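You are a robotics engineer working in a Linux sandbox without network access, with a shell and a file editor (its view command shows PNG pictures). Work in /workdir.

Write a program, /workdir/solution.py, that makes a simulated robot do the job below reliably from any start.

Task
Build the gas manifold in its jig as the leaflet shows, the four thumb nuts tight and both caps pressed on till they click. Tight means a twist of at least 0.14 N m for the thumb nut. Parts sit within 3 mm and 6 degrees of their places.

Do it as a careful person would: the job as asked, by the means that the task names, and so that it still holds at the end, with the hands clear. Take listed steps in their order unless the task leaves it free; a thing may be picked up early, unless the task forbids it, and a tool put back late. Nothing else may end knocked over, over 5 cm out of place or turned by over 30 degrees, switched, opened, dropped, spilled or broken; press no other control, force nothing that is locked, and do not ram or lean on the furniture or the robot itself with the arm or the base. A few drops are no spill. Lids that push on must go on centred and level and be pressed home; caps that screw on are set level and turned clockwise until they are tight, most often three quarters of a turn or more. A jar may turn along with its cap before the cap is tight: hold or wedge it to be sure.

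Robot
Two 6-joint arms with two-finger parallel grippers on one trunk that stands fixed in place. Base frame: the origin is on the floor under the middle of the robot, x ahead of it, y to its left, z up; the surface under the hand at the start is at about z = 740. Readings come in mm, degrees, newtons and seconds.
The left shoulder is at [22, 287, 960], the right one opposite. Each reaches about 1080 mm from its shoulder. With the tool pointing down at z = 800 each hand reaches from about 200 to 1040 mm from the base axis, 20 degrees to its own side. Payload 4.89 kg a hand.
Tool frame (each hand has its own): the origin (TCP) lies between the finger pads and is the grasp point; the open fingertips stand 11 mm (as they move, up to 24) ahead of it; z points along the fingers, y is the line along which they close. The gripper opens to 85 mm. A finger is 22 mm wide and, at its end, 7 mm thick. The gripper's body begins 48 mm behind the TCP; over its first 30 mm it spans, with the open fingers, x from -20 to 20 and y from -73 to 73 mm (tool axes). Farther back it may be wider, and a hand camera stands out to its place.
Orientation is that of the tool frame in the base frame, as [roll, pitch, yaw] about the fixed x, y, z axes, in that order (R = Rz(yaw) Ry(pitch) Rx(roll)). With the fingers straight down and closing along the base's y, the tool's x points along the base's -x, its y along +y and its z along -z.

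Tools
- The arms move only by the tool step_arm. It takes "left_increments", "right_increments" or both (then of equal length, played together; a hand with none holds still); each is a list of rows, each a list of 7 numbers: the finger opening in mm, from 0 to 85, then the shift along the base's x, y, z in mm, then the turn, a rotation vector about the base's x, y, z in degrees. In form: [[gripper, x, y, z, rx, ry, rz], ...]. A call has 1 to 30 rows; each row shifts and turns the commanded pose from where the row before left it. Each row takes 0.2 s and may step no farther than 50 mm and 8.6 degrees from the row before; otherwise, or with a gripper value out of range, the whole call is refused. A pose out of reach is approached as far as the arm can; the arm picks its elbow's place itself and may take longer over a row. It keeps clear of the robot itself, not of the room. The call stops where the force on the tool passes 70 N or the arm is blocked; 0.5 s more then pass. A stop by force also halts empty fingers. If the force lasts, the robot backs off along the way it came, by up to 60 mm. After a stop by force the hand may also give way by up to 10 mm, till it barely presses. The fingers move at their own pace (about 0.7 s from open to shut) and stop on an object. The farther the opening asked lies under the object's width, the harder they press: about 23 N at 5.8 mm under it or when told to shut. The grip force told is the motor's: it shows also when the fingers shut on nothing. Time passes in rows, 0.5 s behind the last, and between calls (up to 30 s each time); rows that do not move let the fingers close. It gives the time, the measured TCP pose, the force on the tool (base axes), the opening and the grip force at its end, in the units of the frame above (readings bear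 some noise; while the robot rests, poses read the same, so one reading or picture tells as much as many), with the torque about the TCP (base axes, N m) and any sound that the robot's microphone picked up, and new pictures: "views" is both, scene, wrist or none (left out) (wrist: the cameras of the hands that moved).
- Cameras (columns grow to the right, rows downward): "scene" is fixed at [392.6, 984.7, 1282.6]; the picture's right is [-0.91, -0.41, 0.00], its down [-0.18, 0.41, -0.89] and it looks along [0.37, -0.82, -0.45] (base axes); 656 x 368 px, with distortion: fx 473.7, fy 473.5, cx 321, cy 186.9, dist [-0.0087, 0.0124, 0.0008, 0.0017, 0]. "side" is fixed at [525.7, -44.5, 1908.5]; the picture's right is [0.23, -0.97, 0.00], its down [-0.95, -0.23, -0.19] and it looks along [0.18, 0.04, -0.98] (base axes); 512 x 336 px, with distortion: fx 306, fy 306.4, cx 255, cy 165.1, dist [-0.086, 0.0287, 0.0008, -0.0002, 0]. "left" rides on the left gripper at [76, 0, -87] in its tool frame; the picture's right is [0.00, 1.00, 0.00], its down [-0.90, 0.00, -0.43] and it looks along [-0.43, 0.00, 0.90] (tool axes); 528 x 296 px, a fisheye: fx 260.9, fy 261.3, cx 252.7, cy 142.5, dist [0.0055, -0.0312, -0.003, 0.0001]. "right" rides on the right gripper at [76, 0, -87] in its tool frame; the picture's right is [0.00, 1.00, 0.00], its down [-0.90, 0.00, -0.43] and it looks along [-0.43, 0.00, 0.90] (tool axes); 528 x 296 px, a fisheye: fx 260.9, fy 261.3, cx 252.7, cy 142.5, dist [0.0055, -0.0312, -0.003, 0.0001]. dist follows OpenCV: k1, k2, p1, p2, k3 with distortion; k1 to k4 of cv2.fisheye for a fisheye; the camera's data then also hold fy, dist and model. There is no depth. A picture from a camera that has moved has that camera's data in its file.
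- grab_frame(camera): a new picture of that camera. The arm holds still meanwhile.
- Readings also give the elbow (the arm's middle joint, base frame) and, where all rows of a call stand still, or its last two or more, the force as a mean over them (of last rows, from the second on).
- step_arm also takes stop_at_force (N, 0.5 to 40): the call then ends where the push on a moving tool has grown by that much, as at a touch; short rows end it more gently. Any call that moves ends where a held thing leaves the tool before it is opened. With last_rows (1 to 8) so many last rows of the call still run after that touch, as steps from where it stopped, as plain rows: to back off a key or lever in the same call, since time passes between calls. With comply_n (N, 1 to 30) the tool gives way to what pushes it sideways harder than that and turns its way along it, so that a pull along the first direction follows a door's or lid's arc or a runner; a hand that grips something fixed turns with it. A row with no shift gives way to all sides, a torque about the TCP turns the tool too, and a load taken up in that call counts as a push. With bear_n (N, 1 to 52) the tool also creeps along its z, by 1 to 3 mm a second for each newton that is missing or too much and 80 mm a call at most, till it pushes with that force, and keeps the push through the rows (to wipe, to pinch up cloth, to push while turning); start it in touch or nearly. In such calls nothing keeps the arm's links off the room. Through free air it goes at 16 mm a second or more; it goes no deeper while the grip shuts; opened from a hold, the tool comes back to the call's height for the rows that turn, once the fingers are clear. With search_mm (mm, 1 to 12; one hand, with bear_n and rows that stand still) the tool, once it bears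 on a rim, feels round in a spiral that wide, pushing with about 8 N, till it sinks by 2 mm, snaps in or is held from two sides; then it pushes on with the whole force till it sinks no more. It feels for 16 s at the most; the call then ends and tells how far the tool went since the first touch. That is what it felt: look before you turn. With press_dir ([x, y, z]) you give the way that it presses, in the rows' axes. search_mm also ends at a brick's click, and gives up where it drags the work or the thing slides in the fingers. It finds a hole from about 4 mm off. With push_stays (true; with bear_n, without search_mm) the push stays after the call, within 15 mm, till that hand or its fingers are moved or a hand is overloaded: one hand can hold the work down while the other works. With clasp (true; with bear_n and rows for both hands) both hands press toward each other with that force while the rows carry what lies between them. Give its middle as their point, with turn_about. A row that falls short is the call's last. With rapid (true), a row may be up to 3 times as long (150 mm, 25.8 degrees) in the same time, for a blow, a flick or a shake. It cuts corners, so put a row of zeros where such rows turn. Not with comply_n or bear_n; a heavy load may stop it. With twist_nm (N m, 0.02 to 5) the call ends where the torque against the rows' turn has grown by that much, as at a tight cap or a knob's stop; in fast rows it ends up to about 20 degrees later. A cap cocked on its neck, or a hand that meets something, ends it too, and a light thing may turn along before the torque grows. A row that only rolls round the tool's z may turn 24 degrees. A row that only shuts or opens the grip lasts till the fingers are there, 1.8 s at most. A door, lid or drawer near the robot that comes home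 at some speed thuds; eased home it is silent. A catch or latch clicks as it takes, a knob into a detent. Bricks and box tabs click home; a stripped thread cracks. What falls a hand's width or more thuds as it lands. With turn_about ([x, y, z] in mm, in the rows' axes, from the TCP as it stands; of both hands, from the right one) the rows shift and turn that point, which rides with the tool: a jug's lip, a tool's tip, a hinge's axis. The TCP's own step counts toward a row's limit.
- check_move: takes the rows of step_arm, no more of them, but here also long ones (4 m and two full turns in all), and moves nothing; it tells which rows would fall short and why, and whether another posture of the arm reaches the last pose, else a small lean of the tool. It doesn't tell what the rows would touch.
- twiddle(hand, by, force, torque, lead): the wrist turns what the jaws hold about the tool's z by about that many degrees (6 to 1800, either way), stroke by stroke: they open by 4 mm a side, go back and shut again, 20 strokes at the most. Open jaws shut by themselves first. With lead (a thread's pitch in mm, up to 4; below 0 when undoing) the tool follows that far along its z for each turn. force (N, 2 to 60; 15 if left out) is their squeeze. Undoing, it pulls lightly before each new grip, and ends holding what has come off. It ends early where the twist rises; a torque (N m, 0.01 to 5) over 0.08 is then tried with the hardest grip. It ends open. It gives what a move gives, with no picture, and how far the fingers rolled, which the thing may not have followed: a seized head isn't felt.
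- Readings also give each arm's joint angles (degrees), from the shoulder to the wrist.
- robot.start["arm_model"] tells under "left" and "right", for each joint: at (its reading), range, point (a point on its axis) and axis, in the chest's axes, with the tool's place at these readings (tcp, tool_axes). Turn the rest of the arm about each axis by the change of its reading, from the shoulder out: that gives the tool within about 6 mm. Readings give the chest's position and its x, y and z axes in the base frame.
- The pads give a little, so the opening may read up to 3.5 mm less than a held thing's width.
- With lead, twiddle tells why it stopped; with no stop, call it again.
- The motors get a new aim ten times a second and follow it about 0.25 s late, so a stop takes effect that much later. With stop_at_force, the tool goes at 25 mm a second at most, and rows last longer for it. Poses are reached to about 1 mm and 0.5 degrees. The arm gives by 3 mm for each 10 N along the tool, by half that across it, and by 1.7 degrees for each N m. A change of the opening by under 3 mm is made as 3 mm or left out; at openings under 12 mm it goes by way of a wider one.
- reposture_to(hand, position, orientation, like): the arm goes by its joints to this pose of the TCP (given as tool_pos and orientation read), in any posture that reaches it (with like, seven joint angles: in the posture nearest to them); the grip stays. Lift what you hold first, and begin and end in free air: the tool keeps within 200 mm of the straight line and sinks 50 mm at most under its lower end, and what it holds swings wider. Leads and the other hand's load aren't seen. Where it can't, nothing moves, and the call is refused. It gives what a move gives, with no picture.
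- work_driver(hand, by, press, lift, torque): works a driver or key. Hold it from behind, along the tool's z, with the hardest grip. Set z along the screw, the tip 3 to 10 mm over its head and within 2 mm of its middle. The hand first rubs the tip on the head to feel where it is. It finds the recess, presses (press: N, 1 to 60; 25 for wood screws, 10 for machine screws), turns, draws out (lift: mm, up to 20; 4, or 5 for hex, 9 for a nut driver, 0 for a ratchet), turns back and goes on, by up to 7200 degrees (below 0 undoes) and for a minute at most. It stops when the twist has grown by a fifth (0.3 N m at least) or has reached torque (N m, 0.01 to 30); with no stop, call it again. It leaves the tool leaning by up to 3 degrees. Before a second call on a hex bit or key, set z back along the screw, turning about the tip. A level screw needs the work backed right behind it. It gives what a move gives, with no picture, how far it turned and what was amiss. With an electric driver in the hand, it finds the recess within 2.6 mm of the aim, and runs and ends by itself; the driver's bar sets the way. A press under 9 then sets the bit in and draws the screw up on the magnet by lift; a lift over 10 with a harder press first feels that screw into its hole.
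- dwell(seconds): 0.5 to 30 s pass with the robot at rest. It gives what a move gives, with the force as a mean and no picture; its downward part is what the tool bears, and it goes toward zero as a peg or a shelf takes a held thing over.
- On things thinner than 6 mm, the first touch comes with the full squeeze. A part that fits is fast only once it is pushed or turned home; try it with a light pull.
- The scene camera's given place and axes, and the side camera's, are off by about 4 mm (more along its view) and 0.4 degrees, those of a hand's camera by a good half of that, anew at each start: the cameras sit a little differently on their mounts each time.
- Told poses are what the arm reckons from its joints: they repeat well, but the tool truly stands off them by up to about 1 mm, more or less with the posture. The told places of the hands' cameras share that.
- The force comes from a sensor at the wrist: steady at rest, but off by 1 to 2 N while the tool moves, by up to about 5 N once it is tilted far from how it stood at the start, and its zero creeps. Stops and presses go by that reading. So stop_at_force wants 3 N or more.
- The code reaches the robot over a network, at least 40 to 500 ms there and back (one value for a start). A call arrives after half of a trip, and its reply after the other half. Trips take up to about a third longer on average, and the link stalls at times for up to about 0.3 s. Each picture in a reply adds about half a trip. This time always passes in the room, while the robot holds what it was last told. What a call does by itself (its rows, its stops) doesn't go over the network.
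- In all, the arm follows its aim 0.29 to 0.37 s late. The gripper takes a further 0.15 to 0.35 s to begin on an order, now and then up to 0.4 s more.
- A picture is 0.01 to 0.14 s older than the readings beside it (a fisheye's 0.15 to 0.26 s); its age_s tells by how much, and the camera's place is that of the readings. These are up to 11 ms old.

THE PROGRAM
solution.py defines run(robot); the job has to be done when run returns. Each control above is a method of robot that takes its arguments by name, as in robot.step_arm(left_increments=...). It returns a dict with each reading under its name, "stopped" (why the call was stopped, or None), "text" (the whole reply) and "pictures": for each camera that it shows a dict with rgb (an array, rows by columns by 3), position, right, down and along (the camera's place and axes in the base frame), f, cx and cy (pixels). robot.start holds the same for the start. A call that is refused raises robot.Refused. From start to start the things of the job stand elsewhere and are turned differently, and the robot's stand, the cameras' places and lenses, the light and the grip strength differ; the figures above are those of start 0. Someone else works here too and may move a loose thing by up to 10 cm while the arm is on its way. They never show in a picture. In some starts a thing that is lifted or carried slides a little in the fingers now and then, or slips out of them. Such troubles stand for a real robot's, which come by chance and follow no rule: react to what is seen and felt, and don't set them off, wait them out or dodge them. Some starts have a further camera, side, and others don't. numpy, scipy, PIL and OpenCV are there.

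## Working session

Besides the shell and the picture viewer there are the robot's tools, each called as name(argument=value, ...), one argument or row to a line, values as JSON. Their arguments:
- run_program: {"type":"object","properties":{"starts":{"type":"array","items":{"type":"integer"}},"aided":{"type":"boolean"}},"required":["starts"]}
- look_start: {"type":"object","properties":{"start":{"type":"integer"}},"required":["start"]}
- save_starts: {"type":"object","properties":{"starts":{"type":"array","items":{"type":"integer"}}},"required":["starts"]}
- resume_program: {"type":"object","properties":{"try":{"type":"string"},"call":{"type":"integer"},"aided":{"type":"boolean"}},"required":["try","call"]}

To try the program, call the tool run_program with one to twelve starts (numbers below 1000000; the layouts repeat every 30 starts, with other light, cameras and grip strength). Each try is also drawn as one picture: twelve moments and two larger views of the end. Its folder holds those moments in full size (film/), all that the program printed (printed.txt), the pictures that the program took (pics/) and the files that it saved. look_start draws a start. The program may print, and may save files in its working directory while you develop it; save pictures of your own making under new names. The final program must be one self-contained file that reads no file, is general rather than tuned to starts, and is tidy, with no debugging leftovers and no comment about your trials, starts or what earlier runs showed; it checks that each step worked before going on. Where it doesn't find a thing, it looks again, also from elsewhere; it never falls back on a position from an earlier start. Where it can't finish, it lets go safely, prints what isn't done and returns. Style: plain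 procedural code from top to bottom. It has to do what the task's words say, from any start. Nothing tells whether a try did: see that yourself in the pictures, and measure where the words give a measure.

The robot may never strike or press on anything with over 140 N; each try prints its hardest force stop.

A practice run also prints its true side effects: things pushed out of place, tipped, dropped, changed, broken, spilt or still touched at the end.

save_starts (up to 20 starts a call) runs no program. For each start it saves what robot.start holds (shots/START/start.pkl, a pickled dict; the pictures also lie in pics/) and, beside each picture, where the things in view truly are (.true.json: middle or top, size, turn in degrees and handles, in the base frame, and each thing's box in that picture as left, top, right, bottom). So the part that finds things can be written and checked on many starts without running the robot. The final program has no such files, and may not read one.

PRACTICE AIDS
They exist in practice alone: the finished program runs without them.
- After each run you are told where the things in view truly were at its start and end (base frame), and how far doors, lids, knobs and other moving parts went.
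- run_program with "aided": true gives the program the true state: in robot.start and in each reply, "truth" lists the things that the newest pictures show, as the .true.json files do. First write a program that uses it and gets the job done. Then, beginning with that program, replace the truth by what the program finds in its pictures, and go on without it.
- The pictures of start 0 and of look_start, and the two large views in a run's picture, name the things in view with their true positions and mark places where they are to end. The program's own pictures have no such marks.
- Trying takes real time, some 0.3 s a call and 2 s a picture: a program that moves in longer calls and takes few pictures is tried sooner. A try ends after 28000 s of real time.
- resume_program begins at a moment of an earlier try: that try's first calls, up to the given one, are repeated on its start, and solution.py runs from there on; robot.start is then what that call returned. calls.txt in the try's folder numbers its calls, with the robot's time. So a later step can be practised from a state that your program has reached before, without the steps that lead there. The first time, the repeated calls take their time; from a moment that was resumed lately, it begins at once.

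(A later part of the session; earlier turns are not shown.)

```bash
cd /workdir; ls -la . src tmp runs | head -120; wc -l src/*; cat build.sh
```

```text
.:
total 120
drwxr-xr-x  9 agent agent  4096 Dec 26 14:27 .
drwxr-xr-x 22 root  root   4096 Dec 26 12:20 ..
-rwxr-xr-x  1 agent agent   254 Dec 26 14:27 build.sh
drwxr-xr-x  2 agent agent  4096 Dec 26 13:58 old
drwxr-xr-x  2 agent agent  4096 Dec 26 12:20 pics
drwxr-xr-x 24 agent agent  4096 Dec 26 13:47 runs
drwxr-xr-x 42 agent agent  4096 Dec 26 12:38 shots
-rw-r--r--  1 agent agent 78128 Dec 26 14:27 solution.py
drwxr-xr-x  2 agent agent  4096 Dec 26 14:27 src
drwxr-xr-x  3 agent agent  4096 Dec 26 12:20 start0
drwxr-xr-x  2 agent agent  4096 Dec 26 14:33 tmp

runs:
total 96
drwxr-xr-x 24 agent agent 4096 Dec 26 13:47 .
drwxr-xr-x  9 agent agent 4096 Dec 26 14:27 ..
drwxr-xr-x  3 agent agent 4096 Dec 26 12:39 003_start1
drwxr-xr-x  4 agent agent 4096 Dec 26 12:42 004_start0
drwxr-xr-x  4 agent agent 4096 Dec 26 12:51 005_start0
drwxr-xr-x  4 agent agent 4096 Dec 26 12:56 006_start0
drwxr-xr-x  4 agent agent 4096 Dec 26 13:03 007_start0
drwxr-xr-x  4 agent agent 4096 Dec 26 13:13 008_start0
drwxr-xr-x  4 agent agent 4096 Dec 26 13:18 009_start0
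drwxr-xr-x  4 agent agent 4096 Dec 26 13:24 010_start0
drwxr-xr-x  4 agent agent 4096 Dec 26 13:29 011_start0
drwxr-xr-x  4 agent agent 4096 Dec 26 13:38 012_start0
drwxr-xr-x  4 agent agent 4096 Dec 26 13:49 013_start0
drwxr-xr-x  4 agent agent 4096 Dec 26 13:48 013_start1
drwxr-xr-x  4 agent agent 4096 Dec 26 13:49 013_start10
drwxr-xr-x  4 agent agent 4096 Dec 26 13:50 013_start11
drwxr-xr-x  4 agent agent 4096 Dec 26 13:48 013_start13
drwxr-xr-x  4 agent agent 4096 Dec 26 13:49 013_start18
drwxr-xr-x  4 agent agent 4096 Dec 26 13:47 013_start20
drwxr-xr-x  4 agent agent 4096 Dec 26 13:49 013_start24
drwxr-xr-x  4 agent agent 4096 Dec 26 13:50 013_start26
drwxr-xr-x  4 agent agent 4096 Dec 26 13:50 013_start28
drwxr-xr-x  4 agent agent 4096 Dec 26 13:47 013_start6
drwxr-xr-x  4 agent agent 4096 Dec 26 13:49 013_start9

src:
total 100
drwxr-xr-x 2 agent agent  4096 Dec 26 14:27 .
drwxr-xr-x 9 agent agent  4096 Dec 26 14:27 ..
-rw-r--r-- 1 agent agent  6199 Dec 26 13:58 a_geom.py
-rw-r--r-- 1 agent agent 10404 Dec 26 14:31 b_models.py
-rw-r--r-- 1 agent agent 26451 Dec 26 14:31 c_vision.py
-rw-r--r-- 1 agent agent  9376 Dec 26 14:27 d_arms.py
-rw-r--r-- 1 agent agent  7577 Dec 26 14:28 e_plan.py
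-rw-r--r-- 1 agent agent 13362 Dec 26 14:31 f_job.py
-rw-r--r-- 1 agent agent  5052 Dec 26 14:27 z_dev.py

tmp:
total 93052
drwxr-xr-x 2 agent agent    4096 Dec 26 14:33 .
drwxr-xr-x 9 agent agent    4096 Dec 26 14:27 ..
-rw-r--r-- 1 agent agent  740464 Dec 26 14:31 a.png
-rw-r--r-- 1 agent agent 2826932 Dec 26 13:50 b.png
-rw-r--r-- 1 agent agent    4069 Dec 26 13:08 base.py
-rw-r--r-- 1 agent agent  728826 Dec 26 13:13 c.png
-rw-r--r-- 1 agent agent    1287 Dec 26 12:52 cal1.py
-rw-r--r-- 1 agent agent    1506 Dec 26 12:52 cal2.py
-rw-r--r-- 1 agent agent    1513 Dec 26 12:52 cam.py
-rw-r--r-- 1 agent agent     224 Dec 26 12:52 corr0.npy
-rw-r--r-- 1 agent agent     602 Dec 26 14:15 cv.py
-rw-r--r-- 1 agent agent     686 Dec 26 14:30 dbg.py
-rw-r--r-- 1 agent agent     742 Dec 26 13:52 feat.py
-rw-r--r-- 1 agent agent    4433 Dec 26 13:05 fitdev.py
-rw-r--r-- 1 agent agent    1653 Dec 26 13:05 fitjig.py
-rw-r--r-- 1 agent agent    4299 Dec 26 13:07 fitparts.py
-rw-r--r-- 1 agent agent    1034 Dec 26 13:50 grip.py
-rw-r--r-- 1 agent agent    3475 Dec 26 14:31 kt.py
-rw-r--r-- 1 agent agent     627 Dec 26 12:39 lay.py
-rw-r--r-- 1 agent agent   16063 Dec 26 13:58 m.py
-rw-r--r-- 1 agent agent    1079 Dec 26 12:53 meas.py
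-rw-r--r-- 1 agent agent     337 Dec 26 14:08 mv.py
-rw-r--r-- 1 agent agent    1607 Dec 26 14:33 o1.txt
-rw-r--r-- 1 agent agent    1528 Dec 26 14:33 o2.txt
-rw-r--r-- 1 agent agent     801 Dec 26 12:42 show.py
-rw-r--r-- 1 agent agent 1924511 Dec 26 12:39 side.png
-rw-r--r-- 1 agent agent     183 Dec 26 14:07 sv.py
-rw-r--r-- 1 agent agent    3360 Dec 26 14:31 vt.py
-rw-r--r-- 1 agent agent 8083595 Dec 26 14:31 w1.pkl
-rw-r--r-- 1 agent agent 8083595 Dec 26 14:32 w10.pkl
-rw-r--r-- 1 agent agent 8083595 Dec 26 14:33 w11.pkl
-rw-r--r-- 1 agent agent 8083595 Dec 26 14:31 w13.pkl
-rw-r--r-- 1 agent agent 8083595 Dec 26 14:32 w18.pkl
-rw-r--r-- 1 agent agent 8083595 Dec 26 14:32 w20.pkl
-rw-r--r-- 1 agent agent 8083595 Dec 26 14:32 w24.pkl
-rw-r--r-- 1 agent agent 8083595 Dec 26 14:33 w26.pkl
-rw-r--r-- 1 agent agent 8083595 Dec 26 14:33 w28.pkl
-rw-r--r-- 1 agent agent 8083595 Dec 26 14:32 w6.pkl
-rw-r--r-- 1 agent agent 8083595 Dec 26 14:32 w9.pkl
  159 src/a_geom.py
  186 src/b_models.py
  505 src/c_vision.py
  205 src/d_arms.py
  134 src/e_plan.py
  337 src/f_job.py
   83 src/z_dev.py
 1609 total
#!/bin/bash
# usage: build.sh [final | extra dev files]
cd /workdir
if [ "$1" = final ]; then cat src/[a-f]_*.py > solution.py; else cat src/[a-f]_*.py src/z_dev.py "$@" > solution.py; fi
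python -c "exec(open('solution.py').read())" && wc -l solution.py
```

```bash
cd /workdir; cat src/a_geom.py src/b_models.py
```

```text
"""Builds the gas manifold in its jig.

The hand cameras survey the table and are calibrated on the jig. Then, in the leaflet's
order, each part is found, looked at from close by, gripped, felt into its seat and checked.
Lengths are in mm, angles in degrees, and poses are 4 x 4 matrices in the base frame.
"""
import functools

import cv2
import numpy as np
from scipy import ndimage
from scipy.spatial.transform import Rotation

X, Y, UP = np.eye(3)
TABLE = 740.0
world = {}


# ---------------------------------------------------------------- poses

def turn(vector):
    """Rotation matrix of a rotation vector in degrees."""
    return cv2.Rodrigues(np.radians(np.asarray(vector, float)))[0]


def turn_vector(matrix):
    return Rotation.from_matrix(matrix).as_rotvec(degrees=True)


def pose(position=(0, 0, 0), rotation=None):
    result = np.eye(4)
    result[:3, 3] = position
    if rotation is not None:
        result[:3, :3] = rotation
    return result


def yawed(degrees, position=(0, 0, 0)):
    return pose(position, turn(degrees * UP))


def inverse(p):
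    return pose(-p[:3, :3].T @ p[:3, 3], p[:3, :3].T)


def apply(p, points):
    return np.asarray(points, float) @ p[:3, :3].T + p[:3, 3]


def shifted(p, shift):
    return pose(p[:3, 3] + shift, p[:3, :3])


def turned_about(p, vector, point):
    rotation = turn(vector)
    return pose(point + rotation @ (p[:3, 3] - point), rotation @ p[:3, :3])


def unit(v):
    return v / (np.linalg.norm(v, axis=-1, keepdims=True) + 1e-12)


def angle(a, b):
    return np.degrees(np.arccos(np.clip((unit(a) * unit(b)).sum(-1), -1, 1)))


def swing(a, b):
    """The shortest rotation vector that turns direction a into b."""
    axis = np.cross(a, b)
    return (unit(axis) if axis.any() else X) * angle(a, b)


def distance(a, b):
    return float(np.linalg.norm(np.subtract(a, b)))


def ramp(value, low, high):
    return np.clip((value - low) / (high - low), 0, 1)


# ---------------------------------------------------------------- shapes

def extrude(outline, axis, start, end):
    """A convex solid is a pair of matching polygons."""
    outline = np.array(outline, float)
    return np.array([np.insert(outline, axis, start, 1), np.insert(outline, axis, end, 1)])


def box(x, y, z):
    return extrude([(x[0], y[0]), (x[1], y[0]), (x[1], y[1]), (x[0], y[1])], 2, *z)


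def circle(centre, radius, sides=20):
    a = 2 * np.pi * (np.arange(sides) + 0.5) / sides
    return np.array(centre, float) + radius * np.c_[np.cos(a), np.sin(a)]


def rod(axis, centre, start, end, radius, end_radius=None):
    """Cylinder or cone along a coordinate axis."""
    return np.array([np.insert(circle(centre, radius), axis, start, 1),
                     np.insert(circle(centre, end_radius or radius), axis, end, 1)])


def shape(solids, rings=(), spacing=2.0):
    """Face planes and edge samples of convex solids; rings (x, y, z, radius) are marks on top faces."""
    planes, skins, samples = [], [], []
    for low, high in solids:
        sides = np.arange(len(low))
        after = np.roll(sides, -1)
        normals = unit(np.vstack([np.cross(low[after] - low, high - low),
                                  [np.cross(end[1] - end[0], end[2] - end[1]) for end in (low, high)]]))
        on_face = np.vstack([low, low[0], high[0]])
        normals *= np.sign(((on_face - (low + high).mean(0) / 2) * normals).sum(1))[:, None]
        planes.append(np.c_[normals, (normals * on_face).sum(1)])
        start, end = np.vstack([low, high, low]), np.vstack([low[after], high[after], high])
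        face1 = normals[np.tile(sides, 3)]
        face2 = normals[np.r_[0 * sides - 2, 0 * sides - 1, np.roll(sides, 1)]]
        counts = np.maximum(np.round(np.linalg.norm(end - start, axis=1) / spacing), 1).astype(int)
        edge = np.repeat(np.arange(len(counts)), counts)
        share = np.concatenate([(np.arange(count) + 0.5) / count for count in counts])
        points = start[edge] + (end - start)[edge] * share[:, None]
        samples.append(np.c_[points, unit(end - start)[edge], face1[edge], face2[edge]])
        skins.append(np.vstack([low, high, points[counts[edge] * spacing > 60][::3]]))
    for x, y, z, radius in rings:
        samples += [[[x + radius * u, y + radius * v, z, -v, u, 0, *UP, u, v, 0]] for u, v in circle((0, 0), 1)]
    points, along, face1, face2 = np.split(np.vstack(samples), 4, 1)
    skin = np.vstack(skins)
    return {"planes": planes, "all_planes": np.vstack(planes),
            "first_planes": np.cumsum([0] + [len(p) for p in planes[:-1]]),
            "skin": skin, "skin_cuts": np.cumsum([len(s) for s in skins[:-1]], dtype=int),
            "points": points, "along": along, "face1": face1, "face2": face2,
            "middle": points.mean(0), "radius": np.linalg.norm(skin - points.mean(0), axis=1).max()}


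def hidden(body, points, eye):
    """Which points the body hides from the eye (all in the body's frame)."""
    normals, offsets = body["all_planes"][:, :3], body["all_planes"][:, 3] - 0.15
    rate = unit(eye - points) @ normals.T
    rate[np.abs(rate) < 1e-9] = 1e-9
    crossing = (offsets - points @ normals.T) / rate
    enter = np.maximum.reduceat(np.where(rate < 0, crossing, 0), body["first_planes"], 1)
    leave = np.minimum.reduceat(np.where(rate > 0, crossing, 1e6), body["first_planes"], 1)
    return (np.maximum(enter, 0) < leave).any(1)


def visible_edges(body, eye, outline_only):
    """The edge samples that show from the eye, and the direction that leads off the body at each."""
    towards = unit(eye - body["points"])
    front1, front2 = ((towards * body[face]).sum(1) > 0 for face in ("face1", "face2"))
    sharp = (body["face1"] * body["face2"]).sum(1) < 0.6
    index = np.flatnonzero((front1 != front2) | (front1 & sharp & (not outline_only)))
    points, towards = body["points"][index], towards[index]
    outward = unit(np.cross(towards, body["along"][index]))
    outward *= np.sign((outward * (body["face1"] + body["face2"])[index]).sum(1))[:, None]
    probes = points + 0.4 * outward - 500 * unit(eye - points - 0.4 * outward) if outline_only else points
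    shown = ~hidden(body, probes, eye)
    return points[shown], outward[shown]


# ---------------------------------------------------------------- the things of the job

POCKETS = (112.5, 37.5, -37.5, -112.5)
PLATE_TOP, VALVE_TOP, REST_TOP, TRAY_TOP, PEG_SHOULDER = 12.0, 38.0, 33.3, 8.0, 22.0
STUD, TEST_POINT, INLET = 19.5, 145.5, -197.0
NUT_TOP, THREAD_LENGTH, THREAD_LEAD, TIGHT = 74.85, 4.7, 0.8, 0.2


def jig_blocks():
    """The blue pockets, pipe rests and end stop. The origin lies amid the pockets."""
    solids = [extrude([(181.4, 12), (191.6, 12), (191.6, 59), (185.2, 59), (181.4, 53.4)], 0, -12, 12)]
    for s in (-1, 1):
        wall = np.array([(0, 12), (6, 12), (6, 19), (1.4, 19), (0, 16.6)]) * (s, 1)
        for y in POCKETS:
            solids += [extrude(wall + (y + s * 12.6, 0), 0, -33.6, 33.6),
                       extrude(wall + (s * 27.6, 0), 1, y - 12.6, y + 12.6)]
        ear = np.array([(22.9, REST_TOP), (29.8, REST_TOP), (29.8, 45), (25.65, 45), (22.9, 40.6)])
        solids.append(box((-29.8, 29.8), (s * 149.2, s * 170.8), (12, REST_TOP)))
        solids += [extrude(ear * (side, 1), 1, s * 149.2, s * 170.8) for side in (-1, 1)]
    return solids


def jig_shape():
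    screws = [(x, y, PLATE_TOP + 0.5, 4.35) for x in (-57, 57) for y in (-213.5, 188.5)]
    return shape([box((-65, 65), (-221.5, 196.5), (0, PLATE_TOP))] + jig_blocks(), screws, 3.0)


def tray_shape():
    solids = [box((-49.4, 49.4), (-84.5, 84.5), (0, TRAY_TOP))]
    for y in (-60, -20, 20, 60):
        solids += [rod(2, (-26, y), TRAY_TOP, PEG_SHOULDER, 5.3), rod(2, (-26, y), PEG_SHOULDER, 28, 3),
                   rod(2, (22.4, y), TRAY_TOP, 16, 2)]
    return shape(solids, [(x, y, TRAY_TOP + 0.5, 4.35) for x in (-41, 41) for y in (-76.2, 76.2)], 3.0)


def valve_shape():
    """The long spindle points along -x."""
    def slab(x, y, z, chamfer):
        corners = [(x - chamfer, -y), (x, chamfer - y), (x, y - chamfer), (x - chamfer, y)]
        return [(s * u, s * v, z) for s in (1, -1) for u, v in corners]
    axis = (0, 16.3)
    return shape([np.array([slab(26.9, 12, 0, 2), slab(26.9, 12, 24, 2)]),
                  np.array([slab(26.9, 12, 24, 2), slab(24.9, 10, 26, 0.8)]),
                  rod(0, axis, -26.9, -36, 7.7), rod(0, axis, -36, -58.3, 3.6),
                  rod(0, axis, 26.9, 34, 6.6), rod(0, axis, 34, 43.2, 5), rod(2, (0, 0), 26, 36, 3.2),
                  rod(2, (-STUD, 0), 26, 35, 2.35), rod(2, (STUD, 0), 26, 40, 2.5)])


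def saddle_shape():
    solids = [box((-6, 6), (-9, 9), (21.15, 23))]
    for s in (-1, 1):
        solids += [box((s * 9.05, s * 10.9), (-9, 9), (0, 17.5)), box((s * 10.9, s * 13.5), (-9, 9), (0, 1.85)),
                   extrude([(s * 10.9, 17.5), (s * 6, 23), (s * 5.3, 21.15), (s * 9.05, 16.8)], 1, -9, 9),
                   rod(2, (s * STUD, 0), 0, 1.85, 8.17)]
    return shape(solids)


def pipe_shape():
    """The origin lies between the feet, and the closed end points along +y."""
    def section(a):
        return [(u, INLET + 13 - (13 + v) * np.sin(a), 28 - (13 + v) * np.cos(a)) for u, v in circle((0, 0), 8)]
    cuts = np.linspace(INLET + 13, 172, 10)
    solids = [rod(1, (0, 15), start, end, 8) for start, end in zip(cuts, cuts[1:])]
    solids += [np.array([section(a), section(a + np.pi / 6)]) for a in np.arange(3) * np.pi / 6]
    solids += [box((-22, 22), (y - 7.5, y + 7.5), (0, 2)) for y in (-160, 160)]
    return shape(solids + [rod(1, (0, 15), 172, 181, 8.8), rod(2, (0, INLET), 28, 45, 8),
                           rod(2, (0, INLET), 45, 66.5, 10), rod(2, (0, TEST_POINT), 22, 27, 7),
                           rod(2, (0, TEST_POINT), 27, 41.5, 4.2)], spacing=3.0)


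def fingertip(opening):
    """How far the fingertips stand ahead of the TCP."""
    return float(np.interp(opening, [0, 20, 30, 40, 60, 85], [23.8, 24.1, 23.3, 22.1, 18.7, 10.5]))


@functools.lru_cache(None)
def gripper(opening):
    """Shapes of the fingers, of their links and of the bulk of the hand, in the tool frame."""
    y, z = opening / 2, fingertip(opening)
    knuckle = np.interp(opening, [0, 40, 85], [62, 67, 72]), np.interp(opening, [0, 40, 85], [-62, -72, -90])
    fingers, links = [], []
    for s in (-1, 1):
        fingers += [box((-11, 11), (s * y, s * (y + 7)), (z - 38, z)),
                    box((-9, 9), (s * (y + 7), s * (y + 12.5)), (z - 38, z - 5))]
        follower = [(y - 1, z - 38), (y + 13, z - 38), (y + 34, z - 45), (y + 36, z - 56), (y - 1, z - 56)]
        coupler = [(y + 34, z - 45), knuckle, (knuckle[0] - 14, knuckle[1]), (y + 22, z - 52)]
        inner = [(y - 1, z - 46), (y + 14, z - 46), (24, -80), (5, -80)]
        links += [extrude(np.array(outline) * (s, 1), 0, -half, half)
                  for outline, half in ((follower, 14), (coupler, 12), (inner, 19.5))]
    links.append(box((-15, 15), (-25, 25), (-70, -48)))
    bulk = [box((-20, 20), (-40, 40), (-100, -66)), rod(2, (0, 0), -200, -100, 40),
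            box((-55, -29), (-19, 19), (-120, -80)),
            extrude([(64, -94), (89, -82), (100, -105), (38, -126), (38, -114)], 1, -14, 14)]
    return {"tips": shape(fingers, spacing=3.5)["points"], "in_view": shape(fingers + links, spacing=50.0),
            "bulk": shape(links + bulk, spacing=12.0)["points"]}


def pinches(centre, width, closing, tilts, holds, roll=0):
    """Grips that close along an axis of the part and come from above it, or tilted about that axis.

    A hold tells how far the pads reach past the centre, how far they stand aside, and its cost.
    """
    grips = []
    for tilt in tilts:
        rolled = turn(roll * np.cross(closing, UP))
        z = rolled @ turn(tilt * closing) @ -UP
        for y in (rolled @ closing, rolled @ -closing):
            x = np.cross(y, z)
            for depth, aside, cost in holds:
                tcp = centre + (depth - fingertip(width)) * z + aside * x
                grips.append({"tool": pose(tcp, np.c_[x, y, z]), "width": width, "cost": cost,
                              "centre": np.array(centre, float)})
    return grips


def rest(down, rank, leans=((0, 0, 0),)):
    """A way to lie. Rank counts the regrips back to upright; let go at one of the leans, it falls this way."""
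    return {"down": unit(np.array(down, float)), "rank": rank, "leans": leans}


def grip_table(grips, symmetry):
    return {"grips": grips, "symmetry": symmetry, "turns": np.array([yawed(a) for a in range(0, 360, symmetry)]),
            **{key + "s": np.array([grip[key] for grip in grips]) for key in ("tool", "width", "cost")}}


def part(body, paint, symmetry, rests, grips, entry, drop, push):
    """entry: height over the seat where it meets its guides; drop: how far it may fall home; push: newtons."""
    return dict(grip_table(grips, symmetry), body=body, paint=paint, rests=rests, entry=entry, drop=drop, push=push)


def cap_part(paint, radius, height, entry):
    body = shape([rod(2, (0, 0), 0, height - 1, radius), rod(2, (0, 0), height - 1, height, radius, radius - 1)])
    grips = pinches((0, 0, height - 7), 2 * radius, Y, (0, 8, 16, 24, 32, 45), [(4, 0, 0), (0, 0, 1)])
    grips += pinches((0, 0, height / 2), 2 * radius, Y, (45, 135), [(1, 0, 2), (2, 6, 3), (2, -6, 3)])
    return part(body, paint, 15, [rest(-UP, 0), rest(X, 1), rest(UP, 2)], grips, entry, 0, 22)


def make_parts():
    corners = [(2, 7, 2), (2, -7, 2)]
    valve = pinches((0, 0, 17), 24, Y, (0, 10, -10, 20, -20, 30, -30, 40, -40), [(6, 0, 0), (1, 0, 1)])
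    seal = pinches((0, 0, 2), 14, Y, (0, 8, 16, 24, 32), [(3.2, 0, 0), (1.2, 0, 1), (1, 7, 2), (1, -7, 2)])
    saddle = pinches((0, 0, 17), 18, Y, (0, 10, 20, 30, 40), [(5, 0, 0), (2, 0, 0.7), (-1, 0, 1.5)])
    saddle += pinches((0, 0, 12), 18, Y, (55, 70, 85, 100, 115, 130, 145, 180), [(3, 0, 1)] + corners)
    nut = pinches((0, 0, 30), 22, Y, (0, 20, 28, 35, 42, 50), [(4, 0, 0), (1.5, 0, 1)] + corners)
    nut += pinches((0, 0, 30), 22, Y, (62, 77, 95, 112), [(4, 0, 3)])
    nut += pinches((0, 0, 9), 11, Y, (105, 125, 135, 145), [(2, 0, 1)])
    pipe = []
    for side in (-1, 1):
        valve += pinches((-39, 0, 16.3), 15.4, Y, (0,), [(2, 0, 3)], side * 68)
        saddle += pinches((0, 2.5 * side, 13), 21.8, X, (45 * side,), [(2, 0, 3), (0, 0, 3.5)])
    for roll in (0, 10, -10, 20, -20, 30, -30, 65, -65):
        pipe += pinches((0, -12, 15), 16, X, (0, 12, -12, 24, -24), [(8, 0, 0), (4, 0, 1)], roll)
    return {
        "valve": part(valve_shape(), "brass", 360,
                      [rest(-UP, 0, [0 * X, 22 * X, -22 * X]), rest(Y, 1), rest(-Y, 1)], valve, 7, 2, 10),
        "seal": part(shape([rod(2, (0, 0), 0, 4, 7)]), "red", 15, [rest(-UP, 0), rest(X, 1)], seal, 10, 4, 6),
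        "pipe": part(pipe_shape(), "black", 360,
                     [rest(-UP, 0, [0 * Y, 35 * Y, -35 * Y]), rest((65, 0, 12), 1), rest((-65, 0, 12), 1)],
                     pipe, 19, 1, 12),
        "saddle": part(saddle_shape(), "brass", 180,
                       [rest(-UP, 0, [0 * Y, 20 * Y, 40 * Y]), rest(Y, 1), rest((0.7, 0, 0.72), 1), rest(UP, 2)],
                       saddle, 18, 7.5, 8),
        "nut": part(shape([rod(2, (0, 0), 0, 25, 5.5), rod(2, (0, 0), 25, 35, 11)]), "brass", 15,
                    [rest((25, 0, -5.5), 0, [0 * Y, 20 * Y]), rest(UP, 1), rest(-UP, 1)], nut, 7.5, 0, 6),
        "test point cap": cap_part("green", 7.45, 17, 10.5),
        "inlet cap": cap_part("yellow", 13.4, 18, 13),
    }


def make_seats():
    """Where the parts go in the jig's frame, in the leaflet's order. A nut's seat is the top of its thread."""
    places = [("valve", (0, y, PLATE_TOP)) for y in POCKETS] + [("seal", (0, y, VALVE_TOP)) for y in POCKETS]
    places += [("pipe", (0, 0, REST_TOP))] + [("saddle", (0, y, VALVE_TOP)) for y in POCKETS]
    places += [("nut", (STUD, y, NUT_TOP + THREAD_LENGTH - 35)) for y in POCKETS]
    places += [("test point cap", (0, TEST_POINT, 64.5)), ("inlet cap", (0, INLET, 87))]
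    return [{"kind": kind, "place": np.array(place, float), "thing": None, "shift": np.zeros(3), "done": False}
            for kind, place in places]


JIG, JIG_BLOCKS, TRAY, PARTS = jig_shape(), shape(jig_blocks()), tray_shape(), make_parts()
LEAFLET = shape([extrude([(0, 0), (190, 0), (150, 260)], 1, -210, 210)], spacing=8.0)


PROBE = grip_table([grip for tilt in (0, 3, 6) for grip in pinches((0, 0, 0), 0, Y, (tilt,), [(-0.19 * tilt, 0, tilt)])], 30)
TWIST = grip_table([grip for tilt in (0, 1.5, 3) for grip in pinches((0, 0, 30), 22, Y, (tilt,), [(3.5, 0, tilt)])], 30)
```

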